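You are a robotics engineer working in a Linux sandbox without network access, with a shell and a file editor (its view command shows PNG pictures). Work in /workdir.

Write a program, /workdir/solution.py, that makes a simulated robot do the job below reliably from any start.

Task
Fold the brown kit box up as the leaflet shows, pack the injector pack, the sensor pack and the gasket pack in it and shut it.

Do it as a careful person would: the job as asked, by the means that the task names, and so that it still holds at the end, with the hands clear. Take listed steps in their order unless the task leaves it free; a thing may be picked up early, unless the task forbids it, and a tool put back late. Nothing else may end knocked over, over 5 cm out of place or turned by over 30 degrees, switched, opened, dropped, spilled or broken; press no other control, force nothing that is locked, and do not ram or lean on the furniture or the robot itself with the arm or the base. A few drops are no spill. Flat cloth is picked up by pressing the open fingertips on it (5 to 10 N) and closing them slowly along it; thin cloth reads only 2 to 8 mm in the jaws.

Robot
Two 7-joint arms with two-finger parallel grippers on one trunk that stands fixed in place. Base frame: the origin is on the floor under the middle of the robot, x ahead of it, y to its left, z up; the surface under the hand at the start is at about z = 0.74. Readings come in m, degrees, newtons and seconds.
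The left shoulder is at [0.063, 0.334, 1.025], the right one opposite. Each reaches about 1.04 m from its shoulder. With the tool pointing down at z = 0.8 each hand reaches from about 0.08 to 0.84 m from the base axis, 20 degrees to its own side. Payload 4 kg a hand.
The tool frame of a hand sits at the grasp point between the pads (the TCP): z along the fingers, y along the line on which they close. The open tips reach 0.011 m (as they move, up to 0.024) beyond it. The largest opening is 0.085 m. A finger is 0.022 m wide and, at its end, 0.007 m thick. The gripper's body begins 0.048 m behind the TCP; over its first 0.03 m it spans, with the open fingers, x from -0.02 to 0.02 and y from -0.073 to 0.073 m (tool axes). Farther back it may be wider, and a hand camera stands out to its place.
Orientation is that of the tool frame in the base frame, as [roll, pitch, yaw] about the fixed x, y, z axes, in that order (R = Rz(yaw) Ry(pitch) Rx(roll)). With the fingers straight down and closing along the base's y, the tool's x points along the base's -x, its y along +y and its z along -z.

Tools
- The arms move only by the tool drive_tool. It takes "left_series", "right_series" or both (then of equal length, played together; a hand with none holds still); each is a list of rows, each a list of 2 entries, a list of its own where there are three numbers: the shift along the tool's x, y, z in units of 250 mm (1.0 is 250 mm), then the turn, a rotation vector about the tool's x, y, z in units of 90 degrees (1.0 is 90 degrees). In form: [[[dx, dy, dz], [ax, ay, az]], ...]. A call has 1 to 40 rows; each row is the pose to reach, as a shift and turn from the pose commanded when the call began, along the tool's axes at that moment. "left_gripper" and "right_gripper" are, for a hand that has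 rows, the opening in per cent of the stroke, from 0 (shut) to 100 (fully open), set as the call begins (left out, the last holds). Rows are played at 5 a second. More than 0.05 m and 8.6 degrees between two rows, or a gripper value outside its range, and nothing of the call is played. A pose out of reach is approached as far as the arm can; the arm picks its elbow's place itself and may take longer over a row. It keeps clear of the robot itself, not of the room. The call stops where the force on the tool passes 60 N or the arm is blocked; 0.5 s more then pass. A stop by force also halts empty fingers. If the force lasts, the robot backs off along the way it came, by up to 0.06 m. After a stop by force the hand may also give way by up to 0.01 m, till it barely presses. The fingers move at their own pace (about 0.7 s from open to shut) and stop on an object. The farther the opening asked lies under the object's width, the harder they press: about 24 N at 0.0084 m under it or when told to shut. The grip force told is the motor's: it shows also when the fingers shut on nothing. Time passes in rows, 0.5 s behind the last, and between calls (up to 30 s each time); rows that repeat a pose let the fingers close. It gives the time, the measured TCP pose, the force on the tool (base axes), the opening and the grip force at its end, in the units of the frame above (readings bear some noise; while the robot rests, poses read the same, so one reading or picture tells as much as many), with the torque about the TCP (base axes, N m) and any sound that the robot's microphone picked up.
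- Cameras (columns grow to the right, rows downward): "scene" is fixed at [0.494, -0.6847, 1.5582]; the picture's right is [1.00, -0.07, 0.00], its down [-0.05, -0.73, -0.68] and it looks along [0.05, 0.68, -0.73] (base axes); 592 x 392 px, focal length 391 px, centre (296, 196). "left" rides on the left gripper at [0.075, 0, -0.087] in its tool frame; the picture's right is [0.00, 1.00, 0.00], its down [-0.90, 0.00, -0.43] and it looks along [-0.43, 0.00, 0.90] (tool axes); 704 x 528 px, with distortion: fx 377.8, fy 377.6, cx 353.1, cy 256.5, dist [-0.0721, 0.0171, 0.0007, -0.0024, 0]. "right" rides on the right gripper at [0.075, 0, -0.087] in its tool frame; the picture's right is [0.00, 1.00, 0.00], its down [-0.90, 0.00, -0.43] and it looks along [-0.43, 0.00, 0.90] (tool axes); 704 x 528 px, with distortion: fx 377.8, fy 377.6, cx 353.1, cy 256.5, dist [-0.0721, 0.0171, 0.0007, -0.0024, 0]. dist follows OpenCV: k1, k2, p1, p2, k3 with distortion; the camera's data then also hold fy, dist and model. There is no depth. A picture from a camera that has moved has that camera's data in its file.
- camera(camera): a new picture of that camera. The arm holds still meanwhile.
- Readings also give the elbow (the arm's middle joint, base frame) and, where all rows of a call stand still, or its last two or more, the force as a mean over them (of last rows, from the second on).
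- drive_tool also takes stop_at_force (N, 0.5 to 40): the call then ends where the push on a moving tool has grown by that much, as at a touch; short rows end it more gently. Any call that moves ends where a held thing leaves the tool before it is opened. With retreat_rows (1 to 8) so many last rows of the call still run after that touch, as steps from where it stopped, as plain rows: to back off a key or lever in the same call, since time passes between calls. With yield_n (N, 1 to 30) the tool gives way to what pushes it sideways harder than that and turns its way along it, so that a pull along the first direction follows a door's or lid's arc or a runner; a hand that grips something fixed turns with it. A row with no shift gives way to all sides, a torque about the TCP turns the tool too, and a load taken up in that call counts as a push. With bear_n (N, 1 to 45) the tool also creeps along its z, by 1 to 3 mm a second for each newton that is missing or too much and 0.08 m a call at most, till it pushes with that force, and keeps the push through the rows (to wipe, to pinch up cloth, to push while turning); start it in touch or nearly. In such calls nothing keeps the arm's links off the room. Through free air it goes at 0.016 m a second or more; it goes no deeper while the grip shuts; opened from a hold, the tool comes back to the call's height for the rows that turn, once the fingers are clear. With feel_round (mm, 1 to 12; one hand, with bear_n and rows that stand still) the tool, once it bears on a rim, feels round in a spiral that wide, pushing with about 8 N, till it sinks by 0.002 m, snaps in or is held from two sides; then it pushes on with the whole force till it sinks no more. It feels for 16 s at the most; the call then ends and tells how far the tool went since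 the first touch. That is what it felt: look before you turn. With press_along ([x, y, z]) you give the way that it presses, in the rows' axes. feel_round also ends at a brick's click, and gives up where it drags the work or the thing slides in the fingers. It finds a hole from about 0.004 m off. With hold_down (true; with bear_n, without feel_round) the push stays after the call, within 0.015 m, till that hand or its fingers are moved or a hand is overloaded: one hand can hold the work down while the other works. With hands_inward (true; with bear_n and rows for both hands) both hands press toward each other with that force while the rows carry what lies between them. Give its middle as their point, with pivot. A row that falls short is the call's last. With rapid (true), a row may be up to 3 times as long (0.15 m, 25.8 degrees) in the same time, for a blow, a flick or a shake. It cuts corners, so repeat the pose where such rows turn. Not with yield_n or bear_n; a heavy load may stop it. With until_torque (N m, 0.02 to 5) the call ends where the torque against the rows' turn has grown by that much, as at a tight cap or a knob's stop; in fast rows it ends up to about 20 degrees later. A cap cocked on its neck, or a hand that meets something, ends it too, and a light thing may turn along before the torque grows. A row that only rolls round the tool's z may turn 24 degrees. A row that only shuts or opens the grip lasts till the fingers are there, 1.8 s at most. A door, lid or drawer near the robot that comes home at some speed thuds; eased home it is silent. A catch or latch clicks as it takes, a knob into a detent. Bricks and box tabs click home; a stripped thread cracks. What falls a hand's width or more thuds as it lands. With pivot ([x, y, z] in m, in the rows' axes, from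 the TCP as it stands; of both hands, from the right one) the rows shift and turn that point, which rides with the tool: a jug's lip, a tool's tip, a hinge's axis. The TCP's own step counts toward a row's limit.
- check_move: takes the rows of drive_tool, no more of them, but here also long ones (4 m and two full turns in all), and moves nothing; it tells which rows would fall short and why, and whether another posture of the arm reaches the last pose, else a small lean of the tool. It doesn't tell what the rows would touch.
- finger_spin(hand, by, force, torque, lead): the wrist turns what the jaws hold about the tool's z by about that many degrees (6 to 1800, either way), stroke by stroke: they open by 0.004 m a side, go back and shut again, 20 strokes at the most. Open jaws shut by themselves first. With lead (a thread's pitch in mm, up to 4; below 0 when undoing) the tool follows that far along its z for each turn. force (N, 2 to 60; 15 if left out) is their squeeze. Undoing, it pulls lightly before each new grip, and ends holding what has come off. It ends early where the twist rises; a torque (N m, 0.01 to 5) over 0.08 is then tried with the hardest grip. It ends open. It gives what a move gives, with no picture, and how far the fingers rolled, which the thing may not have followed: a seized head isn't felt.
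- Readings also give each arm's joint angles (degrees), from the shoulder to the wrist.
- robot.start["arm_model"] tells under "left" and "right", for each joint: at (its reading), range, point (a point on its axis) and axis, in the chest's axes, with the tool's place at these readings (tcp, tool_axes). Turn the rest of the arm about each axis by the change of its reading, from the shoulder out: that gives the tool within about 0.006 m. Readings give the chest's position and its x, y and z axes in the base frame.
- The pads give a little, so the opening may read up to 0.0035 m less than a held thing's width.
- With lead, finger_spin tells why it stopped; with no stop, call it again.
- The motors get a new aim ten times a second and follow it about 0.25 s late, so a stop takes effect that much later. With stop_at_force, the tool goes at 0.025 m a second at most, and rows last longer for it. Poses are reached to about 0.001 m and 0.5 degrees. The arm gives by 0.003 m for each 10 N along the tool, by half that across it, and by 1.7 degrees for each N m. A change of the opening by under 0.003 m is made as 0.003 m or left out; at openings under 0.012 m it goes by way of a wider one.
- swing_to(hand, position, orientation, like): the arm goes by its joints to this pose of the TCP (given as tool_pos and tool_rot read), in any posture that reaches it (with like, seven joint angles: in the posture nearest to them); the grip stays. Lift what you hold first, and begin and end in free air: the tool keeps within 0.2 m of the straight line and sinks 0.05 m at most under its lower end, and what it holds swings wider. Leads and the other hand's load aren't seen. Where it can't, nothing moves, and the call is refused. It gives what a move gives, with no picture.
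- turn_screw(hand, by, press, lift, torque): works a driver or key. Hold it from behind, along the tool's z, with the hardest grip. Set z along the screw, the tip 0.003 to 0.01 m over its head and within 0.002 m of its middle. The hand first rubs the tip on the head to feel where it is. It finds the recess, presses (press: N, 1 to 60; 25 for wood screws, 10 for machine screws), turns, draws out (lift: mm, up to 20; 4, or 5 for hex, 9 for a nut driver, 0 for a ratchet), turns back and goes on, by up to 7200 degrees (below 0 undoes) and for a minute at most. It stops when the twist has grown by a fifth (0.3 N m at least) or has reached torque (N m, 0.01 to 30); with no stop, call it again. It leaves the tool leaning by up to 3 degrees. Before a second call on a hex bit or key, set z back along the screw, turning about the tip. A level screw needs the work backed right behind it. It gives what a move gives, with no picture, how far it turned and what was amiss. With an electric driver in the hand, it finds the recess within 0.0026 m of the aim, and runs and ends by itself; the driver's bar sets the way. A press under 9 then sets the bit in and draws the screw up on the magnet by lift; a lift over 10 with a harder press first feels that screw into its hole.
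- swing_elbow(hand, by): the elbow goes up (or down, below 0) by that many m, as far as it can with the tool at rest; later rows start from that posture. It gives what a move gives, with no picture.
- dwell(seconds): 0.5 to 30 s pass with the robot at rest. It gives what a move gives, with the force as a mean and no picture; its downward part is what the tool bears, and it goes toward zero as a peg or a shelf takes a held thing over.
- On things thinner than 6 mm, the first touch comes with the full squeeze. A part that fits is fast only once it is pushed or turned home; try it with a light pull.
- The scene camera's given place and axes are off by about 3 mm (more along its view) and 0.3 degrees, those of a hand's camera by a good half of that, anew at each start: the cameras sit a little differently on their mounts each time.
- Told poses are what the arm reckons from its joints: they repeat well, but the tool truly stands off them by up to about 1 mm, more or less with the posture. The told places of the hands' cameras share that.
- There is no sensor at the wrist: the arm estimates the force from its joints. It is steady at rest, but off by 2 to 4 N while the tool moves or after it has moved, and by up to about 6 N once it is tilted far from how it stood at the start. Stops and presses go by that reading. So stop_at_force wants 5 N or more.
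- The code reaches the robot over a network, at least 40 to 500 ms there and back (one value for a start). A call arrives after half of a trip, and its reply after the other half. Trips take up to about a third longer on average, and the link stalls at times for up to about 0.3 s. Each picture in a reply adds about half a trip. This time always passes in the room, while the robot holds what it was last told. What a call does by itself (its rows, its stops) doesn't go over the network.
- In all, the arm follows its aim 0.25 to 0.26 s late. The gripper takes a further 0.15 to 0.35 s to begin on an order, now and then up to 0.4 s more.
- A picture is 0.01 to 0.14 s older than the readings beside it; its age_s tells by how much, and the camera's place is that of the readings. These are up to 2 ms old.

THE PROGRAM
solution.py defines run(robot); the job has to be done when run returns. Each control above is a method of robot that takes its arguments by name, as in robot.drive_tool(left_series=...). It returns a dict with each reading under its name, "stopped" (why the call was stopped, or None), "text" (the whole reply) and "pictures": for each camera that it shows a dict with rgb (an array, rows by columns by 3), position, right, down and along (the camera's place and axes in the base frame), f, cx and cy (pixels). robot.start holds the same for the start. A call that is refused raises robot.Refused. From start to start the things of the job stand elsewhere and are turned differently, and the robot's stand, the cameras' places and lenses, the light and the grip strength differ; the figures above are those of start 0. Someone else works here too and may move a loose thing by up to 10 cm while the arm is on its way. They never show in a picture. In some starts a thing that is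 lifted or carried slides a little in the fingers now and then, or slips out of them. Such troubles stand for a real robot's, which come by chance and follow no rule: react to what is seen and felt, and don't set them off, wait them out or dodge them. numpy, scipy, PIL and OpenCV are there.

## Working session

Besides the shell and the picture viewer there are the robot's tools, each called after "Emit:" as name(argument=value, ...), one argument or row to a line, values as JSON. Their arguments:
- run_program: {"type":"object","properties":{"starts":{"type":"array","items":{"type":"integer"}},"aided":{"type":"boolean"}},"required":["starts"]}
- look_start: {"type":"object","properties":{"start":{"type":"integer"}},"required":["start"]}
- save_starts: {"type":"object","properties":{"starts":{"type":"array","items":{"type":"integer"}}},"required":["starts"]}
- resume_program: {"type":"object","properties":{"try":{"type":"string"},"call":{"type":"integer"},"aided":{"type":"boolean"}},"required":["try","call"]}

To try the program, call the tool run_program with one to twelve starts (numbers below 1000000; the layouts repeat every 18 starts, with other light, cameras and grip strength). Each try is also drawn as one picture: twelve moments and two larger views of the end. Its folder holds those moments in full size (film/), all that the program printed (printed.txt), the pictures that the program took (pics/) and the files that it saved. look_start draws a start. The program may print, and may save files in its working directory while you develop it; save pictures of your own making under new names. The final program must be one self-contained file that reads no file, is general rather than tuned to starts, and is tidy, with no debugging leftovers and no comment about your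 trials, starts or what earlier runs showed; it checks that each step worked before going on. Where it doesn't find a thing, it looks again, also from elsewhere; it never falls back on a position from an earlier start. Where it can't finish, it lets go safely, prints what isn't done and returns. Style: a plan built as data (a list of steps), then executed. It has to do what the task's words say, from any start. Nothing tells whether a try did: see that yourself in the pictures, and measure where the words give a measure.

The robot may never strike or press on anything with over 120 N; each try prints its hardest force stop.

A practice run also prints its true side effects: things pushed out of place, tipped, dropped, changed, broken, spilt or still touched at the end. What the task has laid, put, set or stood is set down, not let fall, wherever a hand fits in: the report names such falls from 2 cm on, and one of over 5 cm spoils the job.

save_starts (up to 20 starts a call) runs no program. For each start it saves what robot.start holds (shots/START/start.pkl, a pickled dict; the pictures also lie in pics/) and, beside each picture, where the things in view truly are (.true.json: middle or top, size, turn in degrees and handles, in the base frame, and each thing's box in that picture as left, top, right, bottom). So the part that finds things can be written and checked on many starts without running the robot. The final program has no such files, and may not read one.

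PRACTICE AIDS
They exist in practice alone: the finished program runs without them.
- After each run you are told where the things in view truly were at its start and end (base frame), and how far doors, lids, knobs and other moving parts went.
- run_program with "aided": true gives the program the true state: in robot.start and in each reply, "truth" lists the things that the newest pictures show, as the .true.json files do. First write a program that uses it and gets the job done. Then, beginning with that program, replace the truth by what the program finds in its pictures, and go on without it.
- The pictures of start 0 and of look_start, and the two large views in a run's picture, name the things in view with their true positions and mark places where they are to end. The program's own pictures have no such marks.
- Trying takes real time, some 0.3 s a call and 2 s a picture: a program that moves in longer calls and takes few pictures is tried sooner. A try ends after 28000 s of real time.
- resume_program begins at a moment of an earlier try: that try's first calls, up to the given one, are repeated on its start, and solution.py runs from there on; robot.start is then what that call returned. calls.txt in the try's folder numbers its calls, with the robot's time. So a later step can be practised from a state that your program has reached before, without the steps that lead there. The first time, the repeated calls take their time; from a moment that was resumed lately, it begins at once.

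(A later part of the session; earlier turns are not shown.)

```bash
cd /workdir; cat dev/steps.py
```

```text
# ---------------------------------------------------------------- the job

class Job:
    def __init__(self, robot):
        self.arms = Arms(robot)
        self.state = dict.fromkeys(PLACE + HINGES, 0.0)
        self.locked = {'wall top', 'inner wall'}
        self.edge = None
        self.views = []
        self.packs = {}
        self.extra = 0.0
        self.load = None

    @property
    def box(self):
        return flat(*(self.state[k] for k in PLACE))

    @property
    def height(self):
        """How high a hand has to be to pass over the box."""
        return max(110.0, np.vstack(box_solids(panel_frames(self.state)))[:, 2].max() - TABLE + 55)

    def go(self, poses, then=None, gaps=None):
        """Takes the hands over the box to these poses, and on through those in then."""
        self.arms.move({h: self.arms.route(h, p, self.height) + (then or {}).get(h, []) for h, p in poses.items()}, gaps)

    def placed(self, frame):
        self.state.update(x=frame[0, 3], y=frame[1, 3], yaw=heading(frame))

    def in_box(self, frame):
        return (np.linalg.inv(self.box) @ frame)[:2, 3]

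    def inside(self, name):
        return name in self.packs and 'front wall' in self.locked and (abs(self.in_box(self.packs[name])) < (100, 85)).all()

    def packed(self, name):
        """Whether the pack lies on its own place in the box."""
        if not self.inside(name):
            return False
        askew = sin(heading(self.packs[name]) - self.state['yaw'])
        return (abs(self.in_box(self.packs[name]) - PACKS[name].spot) < (12, 10)).all() and abs(askew) < sin(14)

    # ------------------------------------------------------------ looking

    def take_views(self, poses):
        self.straighten([h for h in HANDS if not self.arms.upright(h)])
        self.go({h: within_reach(h, p) for h, p in poses.items()}, gaps=dict.fromkeys(poses, 85))
        self.views = [self.arms.view(h) for h in poses]

    def note_packs(self, names=PACKS):
        seen = {name: find_pack(self.views, self.edge, PACKS[name]) for name in names}
        self.packs.update({name: frame for name, frame in seen.items() if frame is not None})
        return [name for name, frame in seen.items() if frame is not None]

    def overviews(self):
        """Takes pictures of the whole table from one place after another."""
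        for x, y, lean in ((500, 280, 25), (400, 200, 15), (580, 380, 30), (420, 430, 15)):
            self.take_views({h: hand_at(x, y * SIDE[h], TABLE + 430, -lean) for h in HANDS})
            yield

    def straighten(self, hands):
        """Swings these arms into their usual posture, high over the table."""
        arms = self.arms
        for hand in HANDS if hands else ():
            arms.tried({hand: [within_reach(hand, arms.raised(hand, 360))]})
        for hand in sorted(hands, key=lambda h: -SIDE[h] * arms.aim[h][1, 3]):
            arms.swing(hand, hand_at(500, 280 * SIDE[hand], TABLE + 430, -25))

    def survey(self):
        """Brings the arms into a good posture and finds the table's edge, the blank and the packs."""
        self.straighten(HANDS)
        found = False
        for _ in self.overviews():
            self.edge = self.edge or find_edge(self.views)
            if self.edge:
                self.note_packs()
                found = found or self.search()
                if found and len(self.packs) == len(PACKS):
                    return
        if not found:
            raise Failed('the blank was not found')

    def calibrate(self):
        """Finds how the cameras truly sit on the hands, from where the blank seems to lie as the hands turn."""
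        frame, rows, seen = self.box, [], []
        for spin, vs in ((0, (125, -125)), (90, (135, -225))):
            self.take_views({h: frame @ hand_at(20, v, 280, spin=spin * SIDE[h]) for h, v in zip(HANDS, vs)})
            for hand, view in zip(HANDS, self.views):
                fit = find_box([view], self.edge, {**self.state, 'z': 0.0}, refined=['z'])
                if fit is None:
                    raise Failed('the blank was not seen')
                rows.append(np.hstack([np.eye(3)[:, :2]] + [-view.axes.T * (h == hand) for h in HANDS]))
                seen += [fit['x'], fit['y'], fit['z']]
        found, misfit = np.linalg.lstsq(np.vstack(rows), seen, rcond=None)[:2]
        self.mark(f'{found} {misfit}')
        if misfit[0] > 20 or abs(found[2:]).max() > 10:
            raise Failed('the blank has moved')
        self.arms.mount = {h: self.arms.mount[h] + off for h, off in zip(HANDS, found[2:].reshape(2, 3))}
        self.look()

    def search(self):
        """Looks for the box wherever card shows in the newest pictures."""
        card = np.vstack([v.ground[v.card & v.clear & (abs(v.ground[..., 0] - self.edge - 250) < 250)] for v in self.views])
        if len(card) < 1000:
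            return False
        x, y = np.median(card, axis=0)
        fits = [find_box(self.views, self.edge, {**self.state, 'x': x, 'y': y + 60, 'yaw': yaw}) for yaw in (-35, 0, 35)]
        fits = [fit for fit in fits if fit]
        if fits:
            self.state = max(fits, key=lambda fit: fit['fit'])
        return bool(fits)

    def look(self, creases=()):
        """Finds the box again from above, and measures the named creases anew."""
        for attempt, (u, v) in enumerate(((20, 125), (-10, 160), (20, 125))):
            if attempt == 2 and not any(self.search() for _ in self.overviews()):
                break
            frame = flat(self.state['x'], self.state['y'], 0)
            poses = {h: frame @ hand_at(u, v * SIDE[h], 280) for h in HANDS}
            if self.state['lid'] > 80:   # a lid that is ajar shows only from low down
                poses['right'] = frame @ hand_at(u, -280, 170, side=-50)
            self.take_views(poses)
            for hand in HANDS if self.state['lid'] < 80 else ():
                self.arms.settle(hand)
            free = [name for name in HINGES if name not in self.locked]
            state = find_box(self.views, self.edge, self.state, [name for name in free if name in creases or attempt],
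                             [name for name in free if abs(self.state[name]) > 4])
            if state:
                moved = apart(self.box, flat(*(state[k] for k in PLACE)))[0] > 45
                self.state = state
                if state['x'] - self.edge < 135:
                    self.edge = find_edge(self.views) or self.edge
                self.note_packs()
                return self.look(creases) if moved else None
        raise Failed('the box was not found')

    # ------------------------------------------------------------ moving the box

    def edge_in_box(self, v):
        """Where the table's front edge crosses the box's frame, at v along it."""
        return (self.edge - self.box[0, 3] - self.box[0, 1] * v) / self.box[0, 0]

    def pin(self, spot, height):
        """The shut hand with its lowest edge this high over the flat card. spot: u, v, lean, side, spin."""
        pose = hand_at(*spot[:2], CARD + height, *spot[2:])
        return self.box @ shift(z=abs(pose[2, 0]) * PAD + abs(pose[2, 1]) * 6.5) @ pose

    def bring(self, inset, *ys):
        """Brings the box square to the table, with its middle inset from the edge. Packs in the way are set aside first."""
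        y = np.interp(self.edge, (300, 450), ys)
        for _ in range(10):
            for name in PACKS:
                if name in self.packs and not self.inside(name) and self.in_the_way(*self.packs[name][:2, 3]):
                    self.set_aside(name)
                    self.look()
            goal = flat(self.edge + inset, y, 0)
            off, turned = abs(goal - self.box)[:2, 3], abs(self.state['yaw'])
            if off[0] < max(5, inset / 15) and off[1] < 15 and turned < 2.2:
                return
            if 'front wall' in self.locked:
                self.carry(goal)
            elif inset < 110 and (off[0] > 110 or off[1] > 90 or turned > 8):
                self.slide(shift(135 - inset) @ goal)
            else:
                self.slide(goal)
            self.look()
        raise Failed('the box would not stay in its place')

    def slide(self, goal):
        """Drags the blank with the fingertips of both hands."""
        box, spots = self.box, {'left': 30, 'right': -230}
        distance, angle = apart(box, goal)
        shares = np.linspace(0, 1, int(max(distance / 15, angle / 2.5)) + 2)

        def finger(hand, share, z):
            way = ((goal - box) @ [10, spots[hand], 0, 1])[:3]
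            far = np.linalg.norm(way) + 1e-6
            lead = share * way / far * min(4 + 0.09 * far, 16, far)   # the arms give and the fingers creep
            return shift(*lead) @ between(box, goal, share) @ hand_at(10, spots[hand], z, side=10 * SIDE[hand])

        self.go({h: finger(h, 0, 12) for h in HANDS}, gaps=dict.fromkeys(HANDS, 0))
        path = [(0, 3), (0, 0.5)] + [(share, 0.5) for share in shares] + [(1, 0.5), (1, 4.5), (1, 20)]
        self.arms.move({h: [finger(h, *p) for p in path] for h in HANDS})
        self.placed(goal)

    def over_front(self, z):
        return self.box @ hand_at(0, 83.4, z)

    def take_front(self):
        """The left hand grips the double front wall."""
        self.go({'left': self.over_front(64)}, gaps={'left': 32})
        self.arms.move({'left': [self.over_front(32)]}, stop_at_force=GENTLE)
        self.arms.move({}, {'left': 0})
        if not 6 < self.arms.gap('left') < 13:
            raise Failed('the front wall was missed')

    def leave_front(self):
        self.arms.move({'left': [self.over_front(32)] * 4 + [self.over_front(100)]}, {'left': 32})

    def carry(self, goal):
        self.take_front()
        self.placed(goal)
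        self.arms.move({'left': [self.over_front(32)]}, step=20)
        self.leave_front()

    # ------------------------------------------------------------ folding

    def fold(self, panel, hand, hinge, outward, length, angle, most, pin, lean=(22, 22), depth=(17, 11), side=0, spin=180,
             across=0, beyond=None, seesaw=False, press=9, firm=0, hold=3, links=(), back=None):
        """Folds a panel over by angle, so that it springs back to where it belongs. One hand pins the blank; the other gets
        under the panel's rim, beyond the table's edge or while the blank is tipped over that edge, and follows its arc."""
        arms, other = self.arms, OTHER[hand]
        angle = min(angle + self.extra, most)
        if beyond:
            hinge = (self.edge_in_box(hinge[1] + sin(outward) * (length + sum(w for w, _ in links))) - beyond, hinge[1])
        frame = self.box @ shift(*hinge, CARD / 2) @ turn('z', outward)
        point = (-PAD * cos(spin), -9 * sin(spin))

        def finger(a, inward=0.0, base=np.eye(4), tilt=0.0):
            now, deep = np.interp(a, (45, angle), lean), np.interp(a, (60, 110), depth)
            left = a
            for width, limit in links:
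                base, left = base @ turn('y', -min(left, limit)) @ shift(width), max(0.0, left - limit)
            rim = base @ turn('y', -left) @ np.array([length, 0, -CARD / 2, 1])
            slope = max(a + tilt, 90 - now)
            return frame @ hand_at(rim[0] - deep * cos(slope) - inward, across * np.interp(a, (25, 70), (0, 1)),
                                   rim[2] - deep * sin(slope), now, side, spin, point=point)

        first = max(0.0, self.state[panel] - 20) if not links else 0.0
        if seesaw and first < 22:
            pivot = self.edge_in_box(pin[1])

            def tipped(t):
                return self.box @ shift(pivot) @ turn('y', -t) @ shift(-pivot)

            def astride(z, t=0.0):
                return tipped(t) @ hand_at(min(pivot + 30, -25), pin[1], z, side=5 * SIDE[other], spin=90 * SIDE[hand], gap=85)

            def kept_up(t):
                rise = (hinge[0] + length - pivot) * sin(10) - (hinge[0] - pivot) * sin(t)
                return np.degrees(np.arcsin(rise / length)) - t

            def under(t, inward):
                return finger(kept_up(t), inward, np.linalg.inv(frame) @ tipped(t) @ np.linalg.inv(self.box) @ frame, t)

            self.go({other: astride(14), hand: under(10, -19)},
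                    {other: [astride(3.5), astride(-2.5)] + [astride(-6.5, t) for t in (0, 3.3, 6.7, 10)]}, {other: 85, hand: 0})
            tilts = [10, *np.linspace(10, 0, 8)]
            arms.move({hand: [under(10, -8)] + [under(t, 2) for t in tilts], other: [astride(-9, t) for t in [10, *tilts]]})
            first, path = kept_up(0), []
        else:
            spot = (*pin, 0, 15 * SIDE[other], 90 * SIDE[other]) if seesaw else pin
            self.go({other: self.pin(spot, 12), hand: finger(first, -25)},
                    {other: [self.pin(spot, z) for z in (2, -press / 2, -press)]}, dict.fromkeys(HANDS, 0))
            path = [finger(first, -8), finger(first)]
        self.mark('set')
        sweep = np.linspace(first, angle, int((angle - first) / 9) + 2)
        arms.move({hand: path + [finger(a, np.interp(a, (30, 70), (2.5, 0))) for a in sweep]})
        arms.firm({hand: finger(angle)}, firm)
        arms.wait(hold)
        self.mark('folded')
        way = [finger(a) for a in np.linspace(angle, back or 0.55 * angle - 15, 6)[1:]]
        way.append(shift(*frame[:3, :3] @ [12, 0, 25]) @ way[-1])
        arms.move({hand: way + [shift(z=50) @ way[-1]], other: [arms.aim[other]] * 7 + [shift(z=20) @ arms.aim[other], arms.raised(other, 110)]})
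        self.state[panel] = 0.6 * (links[0][1] if links else angle) - 3
        if links:
            self.state.update({'wall top': 56.0, 'inner wall': 23.0})

    def turn_ears(self, left, right, angle=155):
        """Turns two diagonal ears in. Each hand grips one, so that they hold the box between them."""
        arms, ears = self.arms, {'left': left, 'right': right}
        angle = min(angle + self.extra, 168)

        def grip(hand, a, up=34):
            far, front = (1 if ears[hand].startswith('far') else -1), SIDE[hand]
            side = self.state['far side' if far > 0 else 'near side']
            return (self.box @ shift(101.5 * far, 83.5 * front, CARD / 2) @ turn('y', (90 - side) * far) @ turn('z', a * far * front)
                    @ hand_at(0, 36 * front, up, spin=-90 * far * front))

        start = {h: self.state[ears[h]] for h in HANDS}
        self.go({h: grip(h, start[h], 60) for h in HANDS}, gaps=dict.fromkeys(HANDS, 36))
        arms.move({h: [grip(h, start[h])] for h in HANDS}, stop_at_force=GENTLE)
        arms.move({}, dict.fromkeys(HANDS, 0))
        self.mark('shut')
        if not all(1.5 < arms.gap(h) < 6 for h in HANDS):
            raise Failed('an ear was missed')
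        arms.move({h: [grip(h, a) for a in np.linspace(start[h], angle, 24)] for h in HANDS})
        arms.wait(3)
        self.mark('folded')
        arms.move({h: [grip(h, a) for a in np.linspace(angle, 90, 10)] for h in HANDS})
        arms.move({h: [grip(h, 90)] * 3 + [grip(h, 90, 90)] for h in HANDS}, dict.fromkeys(HANDS, 22))
< truncated lines 294-310 >
...[astride(44, 46, np.interp(a, (front, front + 12), (7, -1)), 15, a) for a in np.linspace(front, 90, 8)]
                   + [astride(37, 46, 0, 12), astride(31, 46, 0, 8)]})
        self.mark('down')
        arms.move({'left': [astride(z, 32, 0, 6) for z in (31, 30, 26, 22)], 'right': pin}, {'left': 32})
        arms.move({'left': [astride(z, 24, 0, 2) for z in (22, 21, 17, 14)], 'right': pin}, {'left': 24})
        self.mark('24')
        arms.move({'left': [astride(12, 22, 0, -2), astride(10, 22, 0, -4)], 'right': pin})
        arms.move({'left': [astride(10, 22, 0, -4)] * 3, 'right': pin}, {'left': 0})
        self.mark('shut')
        for lean in (6, -4) * 6:
            if arms.gap('left') < 10.5:
                break
            arms.move({'left': [astride(12, arms.gap('left'), 2, lean)] * 3, 'right': pin})
            self.mark('rock')
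        arms.move({'left': [astride(12, 9)] * 2, 'right': pin})
        arms.wait(2)
        arms.move({'left': [astride(12, 9)] * 4 + [astride(70, 9)], 'right': pin * 6 + [shift(z=20) @ pin[0], arms.raised('right', 120)]}, {'left': 24})
        self.mark('open')
        top = [self.box @ hand_at(0, 83.4, z, spin=90) for z in (70, 54, 50, 46, 46, 42, 42, 42, 50, 60, 90)]
        self.go({'left': top[0]}, {'left': top[1:]}, {'left': 0})
        self.state.update({'front wall': 90.0, 'wall top': 90.0, 'inner wall': 90.0})

    def lock_front(self):
        """From here on the front wall, the sides and the front ears hold one another square."""
        names = ['front wall', 'far side', 'near side', 'far front ear', 'near front ear']
        self.state.update(dict.fromkeys(names, 90.0))
        self.locked.update(names)

    def break_back(self, lever=93, angle=50):
        """Starts the back wall's crease from the side and close to it, so that the lid's crease stays stiff."""
        arms, spot = self.arms, (0, -35, 0, 15, 90)

        def finger(a, inward=0.0):
            return self.box @ hand_at(-96.5 + 17 * sin(25) + inward, -86.5 - lever * cos(a), lever * sin(a) - 17 * cos(25), -25, 15, point=(PAD, 0))

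        self.go({'left': self.pin(spot, 12), 'right': finger(0, -25)}, {'left': [self.pin(spot, z) for z in (2, -5, -10)]}, dict.fromkeys(HANDS, 0))
        arms.move({'right': [finger(0, -8), finger(0)] + [finger(a, 2.5) for a in np.linspace(0, angle, 8)]})
        self.mark('folded')
        arms.move({'right': [finger(a) for a in np.linspace(angle, 5, 4)] + [finger(5, -25), shift(z=100) @ finger(5, -25)],
                   'left': [arms.aim['left']] * 5 + [shift(z=20) @ arms.aim['left'], arms.raised('left', 130)]})
        self.state['back wall'] = 12.0

    def on_lid(self, back, lid, lever, off=0.0):
        """The right fingertips on the outside of the lid, this far from the lid's own crease."""
        a = back + lid
        v = 86.5 + 53.2 * cos(back) + lever * cos(a) + (CARD / 2 + off) * sin(a)
        z = CARD / 2 + 53.2 * sin(back) + lever * sin(a) - (CARD / 2 + off) * cos(a)
        return self.box @ turn('z', -90) @ hand_at(v, 0, z, np.interp(a, (10, 30, 70, 90), (35, 45, 45, 35)), point=(-PAD, 0))

    def on_wall(self, sign, off, z, gap=0):
        """Fingertips against the outside of the front (1) or back (-1) wall."""
        return self.box @ turn('z', 90 * sign) @ hand_at(87.8 + off, 0, z, 30, gap=gap, point=(-PAD, 0))

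    def on_corner(self, rise, flap, ahead=0.0, above=0.0):
        """The open left hand astride the tuck flap's crease, with the lid this many degrees above level: one
        fingertip on the lid, the other on the flap."""
        gap, lever = 40, 27
        out, down = lever * cos(flap) + CARD / 2 * sin(flap), lever * sin(flap) - CARD / 2 * cos(flap)
        lean = np.degrees(np.arcsin((down + CARD / 2) / gap))
        return (self.box @ shift(0, -86.5, 54.5) @ turn('x', rise)
                @ hand_at(0, 163.3 + out + ahead, above - down, side=lean, gap=gap, point=(0, -gap / 2)))

    def lift_back(self):
        """The right hand pushes the back wall upright by the lid. A lid that lies low is scooped up first."""
        lid, back, bent = self.on_lid, self.state['back wall'], self.state['lid']
        if back + bent < 70:
            low = max(5.5, back - 14)
            start = lid(low, 0, 235)
            way = ([lid(low + a, 0, lever) for a, lever in ((0, 170), (3.5, 167), (6.5, 160))]
                   + [lid(a, 0, 148) for a in np.linspace(low + 10, 70, 8)] + [lid(70, 0, lever) for lever in (110, 70, 35)])
            back, bent = 70, 0
        else:
            start, way = lid(back, bent, 35, 45), []
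        self.go({'right': start}, gaps={'right': 0})
        self.arms.move({'right': way + [lid(a, bent, 35) for a in np.linspace(back, 90, int((90 - back) / 7) + 2)]})
        self.mark('up')

    def raise_back(self):
        arms, lid = self.arms, self.on_lid
        self.take_front()
        self.lift_back()
        arms.firm({'right': lid(90, 0, 35)})
        self.mark('firm')
        arms.wait(2)
        arms.move({'right': [lid(a, 0, lever) for a, lever in ((75, 35), (60, 70), (50, 140), (20, 150), (15, 245))]})
        self.state['back wall'] = 32.0
        arms.move({'right': [arms.raised('right', self.height)]})
        self.leave_front()

    def shut(self, rise=27, tuck=106):
        """Lowers the lid with the wings inside the box, bends the flap in behind the front wall and presses the lid home."""
        arms, lid, wall, corner = self.arms, self.on_lid, self.on_wall, self.on_corner
        rest = self.state['flap']
        self.go({'left': wall(1, 10, 40, 60)}, {'left': [wall(1, 0.5, 40, 60)]}, {'left': 60})
        self.lift_back()
        arms.move({'right': [lid(90, a, 35) for a in np.linspace(self.state['lid'], 90 - rise, 12)]})
        arms.firm({'right': lid(90, 90 - rise, 35)}, 1)
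        self.mark('lid')
        arms.move({'left': [wall(1, 45, 40), shift(z=110) @ wall(1, 45, 40), corner(rise, rest, 25, 45), corner(rise, rest, 0, 20), corner(rise - 2, rest)]}, {'left': 40})
        self.mark('flap')
        arms.move({'right': [lid(90, 90 - rise, 35, 12), wall(-1, 30, 80), wall(-1, 30, 42), wall(-1, 2, 42)]})
        self.mark('back')
        shares = np.linspace(0, 1, 7)
        arms.move({'left': [corner(rise - 3, rest + t * (tuck - rest), -3 * t) for t in shares], 'right': [wall(-1, 2 - 6 * t, 42) for t in shares]})
        self.mark('push')
        arms.move({'left': [corner(a, tuck, -3) for a in np.linspace(rise - 3, 12.5, 6)]})
        self.mark('in')
        arms.move({'left': [corner(12.5, tuck, ahead) for ahead in (3, 9, 15, 20)], 'right': [wall(-1, off, 42) for off in (-3, -2, -1, -0.5)]})
        self.mark('off')
        arms.move({'left': [corner(a, tuck, 20) for a in np.linspace(12.5, -0.4, 8)]})
        self.mark('down')
        arms.wait(3)
        arms.move({'left': [corner(0, tuck, 24, 4), corner(0, tuck, 40, 80)], 'right': [wall(-1, 10, 42), wall(-1, 20, 130)]})
        self.mark('left')
        self.state.update({'back wall': 88.0, 'lid': 92.0, 'flap': 87.0})
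        arms.wait(5)
        self.mark('wait')

    # ------------------------------------------------------------ the packs

    def in_the_way(self, x, y):
        return x < self.edge + 335 and -345 < y < 410 or (abs(self.in_box(flat(x, y, 0)) - (0, -75)) < (205, 325)).all() and 'front wall' not in self.locked

    def hand_for(self, name):
        return 'left' if self.packs[name][1, 3] > self.state['y'] - 120 else 'right'

    def grasp_for(self, hand, name, most=45):
        """The grasp on a pack, with the hand leaning no more than the arm's reach asks for. Also that grasp in the pack's frame."""
        frame, (_, width, height) = self.packs[name], PACKS[name].size
        if frame[:2, 0] @ (frame[:2, 3] - SHOULDER[:2] * [1, SIDE[hand]]) < 0:
            frame = frame @ turn('z', 180)
        leans = sorted(((lean, side) for lean in range(0, most + 1, 5) for side in range(-24, 25, 4)), key=lambda l: l[0] + 3 * abs(l[1]))
        for lean, side in leans:
            pose = frame @ hand_at(0, 0, max(7.0, height - 17) + PAD * sin(lean), -lean, side, gap=width)
            if REACH[0] < np.linalg.norm(arm_span(hand, shift(z=50) @ pose)) < REACH[1]:
                return pose, hand_at(0, 0, max(7.0, height - 17) + PAD * sin(lean), -lean, gap=width)
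        raise Failed(f'the {name} is out of reach')

    def pick(self, name, lean=45):
        """Takes a pack after a close look at it. Returns the hand, and the tool's pose in the pack's frame."""
        arms, width, seen = self.arms, PACKS[name].size[1], name in self.packs
        for _ in range(7):
            if not seen and not any(self.note_packs([name]) for _ in self.overviews()):
                break
            hand = self.hand_for(name)
            aside = hand_at(self.edge + 150, 380 * SIDE[OTHER[hand]], TABLE + 280)
            hover = within_reach(hand, shift(z=100) @ self.grasp_for(hand, name)[0])
            arms.move({hand: arms.route(hand, hover, 260), OTHER[hand]: arms.route(OTHER[hand], aside, 260)}, {hand: 85})
            self.views = [arms.view(hand)]
            before, seen = self.packs[name], self.note_packs([name])
            if not seen or apart(before, self.packs[name])[0] > 30:
                continue
            pose, held = self.grasp_for(hand, name, lean)
            opening = min(85, width + (14 if self.inside(name) else 26))
            arms.move({hand: [shift(z=65) @ pose, shift(z=50 if self.inside(name) else 25) @ pose]}, {hand: opening})
            if arms.tried({hand: [pose]}, stop_at_force=GENTLE):
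                arms.move({hand: [pose] * 3}, {hand: width - 6})
                self.mark('held')
                if abs(arms.gap(hand) - width + 1) < 3:
                    self.load = hand, width
                    return hand, held
                arms.move({hand: [pose] * 3}, {hand: opening})
            arms.move({hand: [shift(z=65) @ pose]})
        raise Failed(f'the {name} could not be taken')

    def bear(self, name, way, pose, room):
        """Carries the held pack along the way, lowers it to the pose and lets it go. If something is in
        its place, it is taken back."""
        arms, (hand, width) = self.arms, self.load
        start = arms.aim[hand]
        del self.packs[name]
        arms.move({hand: [shift(z=12) @ start] + way}, step=30, holding=True)
        if arms.gap(hand) < width - 4:
            raise Failed(f'the {name} slipped out')
        arms.tried({hand: [pose]}, holding=True, stop_at_force=GENTLE)
        self.mark('down')
        if arms.pose(hand)[2, 3] - pose[2, 3] > 14:
            if arms.gap(hand) > width - 4:
                arms.move({hand: way[::-1]}, step=30, holding=True)
            raise Failed(f'the {name} did not get to its place')
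        pose = arms.aim[hand]
        arms.move({hand: [pose] * 3 + [shift(z=10) @ pose, within_reach(hand, shift(z=80) @ pose)]}, {hand: width + room})
        self.load = None

    def set_aside(self, name):
        """Moves a pack to the nearest bare place that is out of the way and easy to reach."""
        spots = [(x, y) for x in np.arange(self.edge + 85, 720, 25) for y in (*range(440, 620, 20), *range(-380, -560, -20))]
        for _ in self.overviews():
            self.note_packs([name])
            bare = [s for s in spots if s[1] * SIDE[self.hand_for(name)] > 0 and not self.in_the_way(*s)
                    and any(view.bare(*s, 68) for view in self.views)]
            if bare:
                break
        else:
            raise Failed(f'there is no room for the {name}')
        hand, held = self.pick(name)
        spot = min(bare, key=lambda s: np.linalg.norm(s - self.packs[name][:2, 3]))
        if spot[1] * SIDE[hand] < 0:
            raise Failed(f'the {name} has moved')
        pose = flat(*spot, 0) @ held
        self.bear(name, [shift(z=36) @ self.arms.aim[hand], shift(z=36) @ pose], pose, 20)
        self.packs[name] = flat(*spot, 0)

    def pack(self, name):
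        """Carries a pack low, round the lid, and sets it down in the box."""
        u, v = PACKS[name].spot
        if self.packed(name):
            return
        if name in self.packs and self.grasp_for(self.hand_for(name), name)[1][2, 2] > -0.999:
            self.set_aside(name)
        hand, held = self.pick(name, 0)
        start, pose = self.arms.aim[hand], self.box @ shift(u, v, CARD) @ held
        lane = self.box @ (shift(u, 190) if hand == 'left' else shift(154, -30) @ turn('x', 20)) @ held
        wide = SIDE[hand] * max(SIDE[hand] * start[1, 3], SIDE[hand] * lane[1, 3])
        round_the_box = [(36, start), *((38, shift(y=wide - p[1, 3]) @ p) for p in (start, lane)), (38, lane), (72, lane)]
        way = [(66, start)] if self.inside(name) else round_the_box
        self.bear(name, [shift(z=z) @ p for z, p in way + [(64, pose)]], pose, 7)

    # ------------------------------------------------------------ running the plan

    def mark(self, tag):
        pass

    def let_go(self):
        """Sets down a pack that is still held, frees both hands from whatever they touch and lifts them clear."""
        arms = self.arms
        if self.load and arms.gap(self.load[0]) > self.load[1] - 4:
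            hand = self.load[0]
            arms.tried({hand: [shift(z=TABLE + 20 - arms.aim[hand][2, 3]) @ arms.aim[hand]]}, stop_at_force=GENTLE)
        self.load = None
        arms.tried({h: [arms.aim[h]] * 3 for h in HANDS}, {h: min(85, arms.gap(h) + 16) if arms.gap(h) > 1.5 else 0 for h in HANDS})
        for hand in HANDS:
            arms.tried({hand: [within_reach(hand, arms.aim[hand] @ shift(z=-70))]}, step=15)
        for hand in HANDS:
            arms.tried({hand: [within_reach(hand, arms.raised(hand, 260))]})

    def lacking(self, step):
        """What is not yet as the step should leave it."""
        return [name for name, window in step.wanted.items()
                if not (self.packed(name) if name in PACKS else window[0] <= self.state[name] <= window[1])]

    def carry_out(self, step):
        self.extra, trouble = 0.0, None
        for _ in range(4):
            try:
                if trouble:
                    self.look(HINGES)
                if step.station:
                    self.bring(*step.station)
                step.action(self, **step.how)
                if step.wanted:
                    self.look([*step.wanted, *step.moves])
                lacking = self.lacking(step)
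                if not lacking:
                    return
                short = [step.wanted[name][0] + 3 - self.state[name] for name in lacking if name in HINGES]
                self.extra += np.clip(max(short, default=0) / 0.6, 0, 12)
                trouble = None
                print(f'{step.title}: not yet right: {", ".join(lacking)}')
            except Failed as failure:
                trouble = failure
                print(f'{step.title}: {failure}')
                self.let_go()
        raise Failed(step.title)
```

```bash
cd /workdir; cat dev/plan.py; cat dev/dbg.py; cat dev/mk.py; cat dev/sub.py; cat dev/lg.sh
```

```text
# ---------------------------------------------------------------- the plan

# station: where the box has to lie (its middle's distance from the table's edge, and its y at a near and at a far table). wanted: the range that each
# crease has to rest in afterwards, or a pack that has to lie in the box. moves: other creases that the step disturbs.
Step = namedtuple('Step', 'title action station wanted how moves', defaults=(None, {}, {}, ()))
FAR_STATION, NEAR_STATION, FLAP_STATION = (48, 120, 120), (120, 120, 90), (55, 40, 80)
FRONT_STATION, PACK_STATION = (55, 115, 80), (130, 70, 40)

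PLAN = [
    Step('find the things', Job.survey),
    Step('look at the blank', Job.look),
    Step('true the cameras', Job.calibrate),
    Step('fold the far side up', Job.fold, FAR_STATION, {'far side': (82, 97)},
         dict(panel='far side', hand='left', hinge=(101.5, 35), outward=0, length=53, angle=149, most=154, pin=(0, -45),
              lean=(20, 22), side=30, spin=0, seesaw=True, firm=3, hold=5), ('far front ear', 'far back ear')),
    Step('crease the far wing', Job.fold, FAR_STATION, {'far wing': (87, 108)},
         dict(panel='far wing', hand='right', hinge=(96.5, -245), outward=0, length=45.8, angle=166, most=174, pin=(0, -180),
              lean=(20, 8), depth=(17, 8), side=-30, spin=0, seesaw=True)),
    Step('fold the near side up', Job.fold, NEAR_STATION, {'near side': (82, 97)},
         dict(panel='near side', hand='right', hinge=(-101.5, -30), outward=180, length=53, angle=151, most=156,
              pin=(-20, 45, 10, 30), press=11, firm=3, hold=5), ('near front ear', 'near back ear')),
    Step('crease the near wing', Job.fold, NEAR_STATION, {'near wing': (87, 108)},
         dict(panel='near wing', hand='left', hinge=(-96.5, -220), outward=180, length=45.8, angle=170, most=176,
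              pin=(10, -270, 10, -30), lean=(22, 8), depth=(17, 8))),
    Step('turn two ears in', Job.turn_ears, NEAR_STATION, {'near front ear': (76, 100), 'far back ear': (76, 104)},
         dict(left='near front ear', right='far back ear')),
    Step('turn the other ears in', Job.turn_ears, NEAR_STATION, {'far front ear': (76, 100), 'near back ear': (76, 104)},
         dict(left='far front ear', right='near back ear')),
    Step('crease the tuck flap', Job.fold, FLAP_STATION, {'flap': (44, 78)},
         dict(panel='flap', hand='right', hinge=(0, -303), outward=-90, length=47, angle=108, most=135, pin=(10, -185, 0, 20, 90),
              lean=(40, 25), depth=(14, 11), spin=90, across=60, beyond=19)),
    Step('fold the front wall up', Job.fold, FRONT_STATION, {'front wall': (36, 80)},
         dict(panel='front wall', hand='left', hinge=(0, 86.5), outward=90, length=51.7, angle=225, most=225,
              pin=(10, -20, 0, -18, -90), lean=(40, 0), depth=(14, 14), spin=-90, across=-50, beyond=22,
              links=((53.1, 90), (6.2, 97)), back=150)),
    Step('roll the inner wall in', Job.roll_front, None, {'front wall': (84, 96)}),
    Step('take the front as locked', Job.lock_front),
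    Step('start the back wall', Job.break_back, FRONT_STATION, {'back wall': (0, 60)}),
    Step('fold the back wall up', Job.raise_back, PACK_STATION, {'back wall': (10, 92)}),
    *[Step(f'pack the {name}', Job.pack, PACK_STATION, {name: None}, dict(name=name)) for name in PACKS],
    Step('shut the lid', Job.shut, PACK_STATION, {'back wall': (82, 96), 'lid': (86, 100)}),
]


def run(robot):
    job = Job(robot)
    for number, step in enumerate(PLAN):
        try:
            job.carry_out(step)
        except (Failed, robot.Refused) as failure:
            job.let_go()
            print(f'Stopped ({failure}). Not done:', '; '.join(s.title for s in PLAN[number:]))
            return
    print('The box is folded, packed and shut.')


# ======== development only ========
import pickle, time as _time, traceback, builtins
np.set_printoptions(precision=1, suppress=True, linewidth=220)
_LOG = open('log.txt', 'w', buffering=1)
_JL = open('joints.txt', 'w', buffering=1)
_S = dict(T={}, vis={}, shots=[], calls=0, job=None)
def log(*a): builtins.print(*a, file=_LOG)
def print(*a): builtins.print(*a); log('>>', *a)
def _nm(t): return t['name'].replace('brown kit box', '').strip().replace('left', 'far').replace('right', 'near').replace('lid wing', 'wing').replace('lid flap', 'flap')
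def _short(k): return {'far wing': 'FWG', 'near wing': 'NWG'}.get(k) or ''.join(w[0] for w in k.split()).upper()
def _take(r):
    _S['vis'] = {_nm(t): t for t in r.get('truth', [])}; _S['T'].update(_S['vis'])
def _true_box():
    t = _S['T'].get('')
    if not t: return None
    c = np.array(t['centre']) * 1000
    return flat(c[0], c[1], t['yaw'] % 360 - 180)
class _Robot:
    def __init__(s, r): s.r = r; s.start = r.start; s.Refused = r.Refused; _take(r.start)
    def __getattr__(s, name):
        def call(**kw):
            _S['calls'] += 1
            try: r = getattr(s.r, name)(**kw)
            except s.r.Refused as e:
                log(f'  !! refused {name}: {e}'); raise
            _take(r)
            if name == 'camera':
                p = r['pictures'][kw['camera']]
                j = _S['job']
                _S['shots'].append(dict(p, rgb=None, call=_S['calls'], truth=r.get('truth'), hand=kw['camera'], state=dict(j.state), edge=j.edge, locked=set(j.locked)))
                _S['shots'][-1]['rgb'] = cv2.imencode('.png', p['rgb'][:, :, ::-1])[1]
                with open('shots.pkl', 'ab') as f: pickle.dump(_S['shots'][-1], f)
                _S['shots'][-1]['rgb'] = None
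            else:
                builtins.print(_S['calls'], name[:5], *[np.round(r[h + '_joint angles']).astype(int) for h in HANDS], file=_JL)
                for l in r['text'].split('\n'):
                    if l.strip() and not any(k in l for k in ('mean force', 'time:', '_tool_', '_wrist_', '_moment', '_finger_', '_joint a', '_elbow', 'chest', 'stops so far', 'joints allow')): log(f'  ! #{_S["calls"]}', l[:260])
            return r
        return call
def _mark(s, tag):
    n = s.arms.now; b = _true_box(); B = s.box[:3, :3].T if 'x' in s.state else np.eye(3)
    where = f'box {(np.linalg.inv(s.box) @ b)[:2, 3]} {heading(b) - heading(s.box):.1f} tilt {_S["T"][""]["tilt"]}' if b is not None and 'x' in s.state else ''
    log(f'  {tag:6s} #{_S["calls"]} t={n["time"]:.0f}', ' '.join(f'{_short(k)}={t["now"]:.0f}' for k, t in sorted(_S['vis'].items()) if abs(t.get('now', 0)) > 1), where,
        *[f'{h[0]}{np.round(B @ n[h + "_wrist_force"]).astype(int)}g{s.arms.gap(h):.1f}' for h in HANDS])
Job.mark = _mark
def _wrap(name, after):
    old = getattr(Job, name)
    def new(s, *a, **k):
        r = old(s, *a, **k); after(s, r, *a, **k); return r
    setattr(Job, name, new)
_find_box = find_box
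def find_box(views, edge, state, scanned=(), refined=()):
    t0 = _time.process_time(); r = _find_box(views, edge, state, scanned, refined); T = _S['T']; b = _true_box()
    V = {}
    for sh in _S['shots'][-len(views):]: V.update({_nm(t): t for t in sh['truth'] or []})
    if r is None: log(f'  fit    #{_S["calls"]} NONE', 'true', None if b is None else (b[:2, 3], heading(b)))
    else: log(f'  fit    #{_S["calls"]} t={_S["job"].arms.now["time"]:.0f} {r["fit"]:.2f} at ({r["x"] - edge:.0f},{r["y"]:.0f},{r["yaw"]:.1f})', '' if b is None else f'err ({r["x"] - b[0, 3]:.1f},{r["y"] - b[1, 3]:.1f},{r["yaw"] - heading(b):.1f})',
        ' '.join(f'{_short(k)}={r[k]:.0f}' + (f'/{V[k]["now"]:.0f}' if k in V else '') for k in HINGES if abs(r[k]) > 3 or abs(V.get(k, {}).get('now', 0)) > 3), f'[{_time.process_time() - t0:.1f}s]')
    return r
def _packs(s, r, names=PACKS):
    out = []
    for n in r:
        f = s.packs[n]; t = _S['T'].get(n)
        e = np.r_[f[:2, 3] - np.array(t["centre"][:2]) * 1000, (heading(f) - t["yaw"] + 90) % 180 - 90] if t else np.zeros(3)
        if abs(e).max() > 3 or len(names) == 1: out.append(f'{n[:3]} {f[:2, 3]} e{e}')
    if out: log('  packs ', ' | '.join(out))
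_wrap('note_packs', _packs)
_carry_out = Job.carry_out
def _co(s, step):
    builtins.print('==', step.title, file=_JL); log(f'== {step.title} #{_S["calls"]} t={s.arms.now["time"]:.0f} edge={s.edge}'); _S['job'] = s
    pickle.dump(dict(state=s.state, locked=s.locked, edge=s.edge, packs=s.packs), open(f'at_{_S["calls"]}_{PLAN.index(step)}.pkl', 'wb')) if 0 else None
    log('   STATE', repr(dict(mount={h: [round(float(v), 1) for v in m] for h, m in s.arms.mount.items()}, state={k: round(float(v), 1) for k, v in s.state.items()}, locked=sorted(s.locked), edge=s.edge and float(s.edge), packs={k: [round(float(v), 1) for v in (*f[:2, 3], heading(f))] for k, f in s.packs.items()})))
    _carry_out(s, step)
Job.carry_out = _co
_run = run
RESUME = None
def run(robot):
    global PLAN
    if RESUME:
        first, saved, call = RESUME
        _S['calls'] = call
        init = Job.__init__
        def again(s, r):
            init(s, r); s.arms.mount = {h: np.array(m) for h, m in saved.get('mount', s.arms.mount).items()}; s.state = saved['state']; s.locked = set(saved['locked']); s.edge = saved['edge']; s.packs = {k: flat(*v) for k, v in saved['packs'].items()}
        Job.__init__ = again
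        PLAN = PLAN[[s.title for s in PLAN].index(first):]
    if LAST: PLAN = PLAN[:[s.title for s in PLAN].index(LAST) + 1]
    try: _run(_Robot(robot))
    except Exception:
        log(traceback.format_exc()); raise
LAST = None
"""mk.py [last=TITLE] [resume=RUN:TITLE]  builds solution.py with the logging harness; mk.py final builds it without."""
import sys,re,glob
src=''.join(open(f'/workdir/dev/{n}.py').read() for n in ('base','vision','steps','plan'))
a=dict(x.split('=',1) for x in sys.argv[1:] if '=' in x)
if 'final' in sys.argv:
    src=re.sub(r'\n *def (mark|note)\(self(, tag)?\):\n *pass\n','',src)
    src=re.sub(r'^ *self\.(mark\(.*\)|note\(\))\n','',src,flags=re.M)
else:
    src+=open('/workdir/dev/dbg.py').read()
    if 'last' in a: src+=f'LAST = {a["last"]!r}\n'
    if 'resume' in a:
        run,title=a['resume'].split(':'); d=glob.glob(f'/workdir/runs/{run}*')[0]
        L=open(d+'/log.txt').read().split('\n'); i=[k for k,l in enumerate(L) if l.startswith('== '+title)][0]
        full=re.match(r'== (.*) #(\d+)',L[i]); call=int(full.group(2))
        C={int(l.split()[0]):l.split()[-1] for l in open(d+'/calls.txt') if l.strip()}
        while C[call]=='camera': call-=1
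        src+=f'RESUME = ({full.group(1)!r}, {L[i+1].split("STATE ")[1]}, {call})\n'
        print('resume',d.split('/')[-1],'call',call)
compile(src,'solution.py','exec')
open('/workdir/solution.py','w').write(src)
print(len(src.split('\n')),'lines')
def sub(f,pairs):
    s=open(f).read()
    for a,b in pairs:
        assert s.count(a)==1,(f,s.count(a),a)
        s=s.replace(a,b)
    open(f,'w').write(s)
def cut(f,start,end,new):
    s=open(f).read(); i=s.index(start); j=s.index(end,i) if end else len(s)
    open(f,'w').write(s[:i]+new+s[j:])
#!/bin/bash
# lg.sh RUN [from-title]
f=$(ls -d /workdir/runs/$1*/log.txt | head -1)
grep -v "STATE" $f | sed -n "/^== ${2:-}/,\$p" | sed -E 's/\[[0-9.]+s\]//; s/ tilt 0//; s/(FFE|NFE|FW|WT|IW|FS|NS)=(90|89|88|91|92|87)(\/(8[7-9]|9[0-2]))? //g; s/  +/ /g; s/stopped in row ([0-9]+) \((l|r)[a-z]* hand\): the held thing left.*/held-left \2\1/' | cut -c1-210
```

```bash
cd /workdir; cat dev/vision.py
```

```text
# ---------------------------------------------------------------- the blank

def rectangle(length, half, end=None):
    return [(0, -half), (length, -(end or half)), (length, end or half), (0, half)]


def mirrored(outline, sign):
    return [(x, sign * y) for x, y in outline]


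EAR = [(0, 51.5), (39.5, 51.5), (60, 41.5), (60, 3.2), (0, 3.2)]
WING = [(45.8, 56.3), (45.8, 138.3), (0, 157), (0, 7), (9.5, 8.8), (18.5, 13.3), (27.5, 22.3), (36.5, 35.3)]
SIDE_WALL = [(53, -83.5), (53, 83.5), (0, 83.5), (0, -83.5)]

# name: parent, a point of the crease on the parent, the way out from it, the outline, whether its first edge shows flutes.
# The box's x runs to the far side and its y to the front wall.
PANELS = {
    'base': (None, (-101.5, 0), 0, rectangle(203, 86.5), False),
    'far side': ('base', (203, 0), 0, SIDE_WALL, True),
    'near side': ('base', (0, 0), 180, SIDE_WALL, True),
    'far front ear': ('far side', (0, 83.5), 90, mirrored(EAR, -1), True),
    'far back ear': ('far side', (0, -83.5), -90, EAR, True),
    'near front ear': ('near side', (0, -83.5), -90, EAR, True),
    'near back ear': ('near side', (0, 83.5), 90, mirrored(EAR, -1), True),
    'front wall': ('base', (101.5, 86.5), 90, rectangle(53.1, 103), False),
    'wall top': ('front wall', (53.1, 0), 0, rectangle(6.2, 101), False),
    'inner wall': ('wall top', (6.2, 0), 0, rectangle(52.7, 98.5, 96), False),
    'back wall': ('base', (101.5, -86.5), -90, rectangle(53.2, 103), False),
    'lid': ('back wall', (53.2, 0), 0, rectangle(163.3, 96.5), False),
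    'far wing': ('lid', (0, 96.5), 90, mirrored(WING, -1), True),
    'near wing': ('lid', (0, -96.5), -90, WING, True),
    'flap': ('lid', (163.3, 0), 0, rectangle(47, 93, 80), False),
}
HINGES = list(PANELS)[1:]
PLACE = ['x', 'y', 'yaw']


def panel_frames(state):
    """Where each panel is, for a state that holds the box's place and the angle of each crease."""
    frames = {None: flat(*(state[k] for k in PLACE)) @ shift(z=CARD / 2 + state.get('z', 0))}
    for name, (parent, hinge, outward, _, _) in PANELS.items():
        frames[name] = frames[parent] @ shift(*hinge) @ turn('z', outward) @ turn('y', -state.get(name, 0))
    return frames


def prism(frame, outline, low, high):
    return np.array([(x, y, z, 1) for z in (low, high) for x, y in outline]) @ frame[:3].T


def box_solids(frames):
    return [prism(frames[name], panel[3], -CARD / 2, CARD / 2) for name, panel in PANELS.items()]


# ---------------------------------------------------------------- the packs

Pack = namedtuple('Pack', 'size hue saturation chroma spot')
PACKS = {
    'injector pack': Pack((90, 40, 27), (8, 29), 0.68, 0.3, (-22, -49.5)),
    'sensor pack': Pack((65, 48, 26), (110, 170), 0.35, 0.1, (-42, 17)),
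    'gasket pack': Pack((75, 52, 20), (41, 65), 0.55, 0.26, (44, 8)),
}


# ---------------------------------------------------------------- pictures

class View:
    """A picture of a hand's camera, freed of distortion."""
    ZOOM = 2

    def __init__(self, picture, mount=(0, 0, 0)):
        lens = np.array([[picture['f'], 0, picture['cx']], [0, picture.get('fy', picture['f']), picture['cy']], [0, 0, 1]])
        rgb = cv2.undistort(picture['rgb'], lens, np.array(picture.get('dist', np.zeros(5)), float)).astype(np.float32)
        self.axes = np.array([picture['right'], picture['down'], picture['along']])
        self.eye = np.multiply(picture['position'], 1000) + mount @ self.axes
        self.matrix = lens @ self.axes
        rows, columns = np.indices(rgb.shape[:2])
        across, down = abs(columns - lens[0, 2]) / lens[0, 0], (rows - lens[1, 2]) / lens[1, 1]
        self.clear = (down < 0.115) | (down < 0.5) & (across < 0.29) | (down < 0.3) & (across > 0.62)   # not behind the open fingers
        rays = np.dstack([columns, rows, np.ones_like(rows)]) @ np.linalg.inv(self.matrix).T
        self.ground = self.eye[:2] + rays[..., :2] * ((TABLE - self.eye[2]) / np.minimum(rays[..., 2:], -0.05))
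        red, green, blue = cv2.split(rgb)
        self.hsv = cv2.cvtColor(cv2.GaussianBlur(rgb, (0, 0), 0.8) / 255, cv2.COLOR_RGB2HSV)
        self.warmth = (red - blue) / (red + blue + 20)
        self.shade = np.log(red + green + blue + 30)
        self.table = (abs(self.hsv[..., 0] - 207) < 22) & (self.hsv[..., 1] > 0.22) & (self.hsv[..., 2] > 0.15)
        self.card = (abs(self.hsv[..., 0] - 32) < 12) & (abs(self.hsv[..., 1] - 0.45) < 0.2)

    def coloured(self, pack):
        hue, saturation, value = cv2.split(self.hsv)
        return (hue > pack.hue[0]) & (hue < pack.hue[1]) & (saturation > pack.saturation) & (value > 0.1)

    def pixels(self, points):
        p = (points - self.eye) @ self.matrix.T
        return p[:, :2] / np.maximum(p[:, 2:], 20)

    def weigh(self, evidence):
        """A finer map of how much each pixel speaks for the thing that is looked for, from -1 to 1."""
        return cv2.resize((np.clip(evidence, -1, 1) * self.clear).astype(np.float32), None, fx=self.ZOOM, fy=self.ZOOM)

    def outline(self, evidence, solids, margin=2):
        """The part of the map round these convex solids, and the mask of what they cover in it."""
        hulls = [cv2.convexHull(np.int32(((self.pixels(s) + 0.5) * self.ZOOM - 0.5) * 16)) for s in solids]
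        corners = np.vstack(hulls)[:, 0] // 16
        low, high = np.clip([corners.min(0) - margin, corners.max(0) + margin], [[0], [1]], np.subtract(evidence.shape[::-1], [[1], [0]]))
        part = evidence[low[1]:high[1], low[0]:high[0]]
        mask = np.zeros(part.shape, np.uint8)
        for hull in hulls:
            cv2.fillConvexPoly(mask, np.int32(hull - low * 16), 1, cv2.LINE_8, 4)
        return part, mask

    def cover(self, evidence, solids):
        part, mask = self.outline(evidence, solids)
        return cv2.mean(part, mask)[0] * cv2.countNonZero(mask) / self.ZOOM ** 2

    def contrast(self, evidence, solids):
        """How well the solids' outline follows a border in the map: 1 at best. Also the outline's length."""
        part, mask = self.outline(evidence, solids, 12)
        near, far = np.ones((5, 5), np.uint8), np.ones((15, 15), np.uint8)
        inside = part[(cv2.erode(mask, near) > cv2.erode(mask, far)) & (part != 0)]
        outside = part[(cv2.dilate(mask, far) > cv2.dilate(mask, near)) & (part != 0)]
        return ((inside > 0).mean() - (outside > 0).mean(), inside.size) if inside.size and outside.size else (0.0, 0)

    def ripple(self, a, b):
        """How strongly the flutes of a cut edge show along the line from a to b."""
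        x, y = self.pixels(np.linspace(a, b, int(np.linalg.norm(b - a)))).T.astype(np.float32)[:, None]
        wave = np.diff(cv2.remap(self.shade, x, y, cv2.INTER_LINEAR, borderMode=cv2.BORDER_REPLICATE)[0])
        return np.minimum(abs(wave), 0.2).sum()

    def bare(self, x, y, radius):
        """Whether nothing but table shows round this place."""
        near = np.linalg.norm(self.ground - [x, y], axis=2) < radius
        return near.sum() > 500 and not near[[0, -1]].any() and not near[:, [0, -1]].any() and (self.table & self.clear)[near].mean() > 0.97


def climb(score, state, names, steps):
    """Improves the named entries of a state in ever finer steps."""
    moves = [{name: 0.3 if name == 'yaw' else 1} for name in names]
    if 'back wall' in names and 'lid' in names:
        moves.append({'back wall': 1, 'lid': -1})
    best = score(state)
    for step in steps:
        for _ in range(12):
            before = best
            for move in moves:
                for sign in (1, -1):
                    trial = {**state, **{name: state[name] + sign * step * share for name, share in move.items()}}
                    value = score(trial)
                    if value > best + 0.5:
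                        best, state = value, trial
                        break
            if best == before:
                break
    return state


def find_edge(views):
    """How far ahead the blue top of the table begins, or None."""
    bins = np.arange(150, 700, 2.0)
    blue, other = 0, 0
    for view in views:
        x, ahead = view.ground[..., 0], view.clear & (abs(view.ground[..., 1]) < 450)
        blue += np.histogram(x[ahead & view.table], bins)[0]
        other += np.histogram(x[ahead & ~view.table & ~view.card], bins)[0]
    share = np.convolve(blue, np.ones(8), 'valid') / (np.convolve(blue + other, np.ones(8), 'valid') + 50)
    rise = share[8:] - share[:-8]
    return bins[rise.argmax() + 8] - 2 if rise.max() > 0.5 else None


def card_evidence(view, edge):
    """Brown card against the blue table, or against the floor in front of it."""
    on_table = view.ground[..., 0] > edge + 4
    card, table = (np.median(view.warmth[on_table & view.clear & mask]) if (on_table & view.clear & mask).sum() > 300 else usual
                   for mask, usual in ((view.card, 0.23), (view.table, -0.3)))
    ground = np.where(on_table, table, table + 0.75 * (card - table))
    return view.weigh((2 * view.warmth - card - ground) / (card - ground))


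def find_box(views, edge, state, scanned=(), refined=()):
    """Fits the blank to the pictures: its place, and creases that are searched anew or only refined. None if it does not fit."""
    maps = [card_evidence(view, edge) for view in views]

    def score(trial):
        if trial['back wall'] + trial['lid'] > 183:
            return -np.inf
        frames = panel_frames(trial)
        solids = box_solids(frames)
        rims = [prism(frames[name], panel[3][:2], 0, 0)[:2] for name, panel in PANELS.items()
                if panel[4] and abs(frames[name][2, 2]) < 0.7]
        return sum(view.cover(evidence, solids) + 12 * sum(view.ripple(*rim) for rim in rims) for view, evidence in zip(views, maps))

    if 'lid' not in scanned:
        state = climb(score, state, PLACE, (48, 24, 12, 6, 3, 1.5))
    for _ in range(2):
        if 'lid' in scanned:
            lids = [{**state, 'back wall': back, 'lid': lid} for back in range(0, 91, 9) for lid in range(0, 100, 9)]
            state = climb(score, max([state] + lids, key=score), PLACE, (48, 24, 12, 6, 3))
        for name in scanned:
            angles = np.arange(-50 if name.endswith('ear') else 0, 126, 2.0)
            state = max([state] + [{**state, name: a} for a in angles], key=score)
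        state = climb(score, state, PLACE + [*dict.fromkeys([*scanned, *refined])], (3, 1.5, 0.7, 0.3))
    fits = np.array([view.contrast(evidence, box_solids(panel_frames(state))) for view, evidence in zip(views, maps)])
    state['fit'] = fits[:, 0] @ fits[:, 1] / (fits[:, 1].sum() + 500)
    return state if state['fit'] > 0.6 else None


def find_pack(views, edge, pack):
    """The frame of a pack on the table or in the box, or None. A patch of its colour tells where to fit its shape."""
    length, width, height = pack.size
    outline = [(x * length / 2, y * width / 2) for x in (-1, 1) for y in (-1, 1)]
    found = []
    for view in views:
        own = view.coloured(pack) & view.clear & (view.ground[..., 0] > edge - 20) & (abs(view.ground[..., 1]) < 710)
        vivid = view.hsv[..., 1] * view.hsv[..., 2] > pack.chroma   # shaded card is orange too, but dull
        _, labels = cv2.connectedComponents(np.uint8(own))
        sizes = np.bincount(labels[own & vivid], minlength=1)
        seeds = [i for i in np.argsort(-sizes)[:3] if sizes[i] > max(25, (labels == i).sum() / 5)]
        if not seeds:
            continue
        other = np.any([view.coloured(p) for p in PACKS.values() if p is not pack], axis=0)
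        card = cv2.morphologyEx(np.uint8(view.card), cv2.MORPH_OPEN, np.ones((7, 7), np.uint8)) > 0   # a blurred orange rim looks like card
        evidence = view.weigh(np.where(own, 1, np.where(view.table | card | other, -1, 0.8)))

        def solid(s):
            return [prism(flat(s['x'], s['y'], s['turn']), outline, 0, height)]

        def score(s):
            return view.cover(evidence, solid(s))

        for seed in seeds:
            spot = view.ground[labels == seed].mean(0)
            x, y = spot + (view.eye[:2] - spot) * height / (view.eye[2] - TABLE)
            names = ['x', 'y', 'turn']
            rough = max((climb(score, {'x': x, 'y': y, 'turn': a}, names, (14, 7)) for a in range(0, 180, 45)), key=score)
            state = climb(score, rough, names, (3, 1.5, 0.7, 0.3))
            area = cv2.contourArea(cv2.convexHull(np.float32(view.pixels(solid(state)[0]))))
            if state['x'] > edge and view.contrast(evidence, solid(state))[0] > 0.35:
                found.append((score(state) / area, flat(*state.values())))
    fit, frame = max(found, key=lambda f: f[0], default=(0, None))
    return frame if fit > 0.6 else None
```

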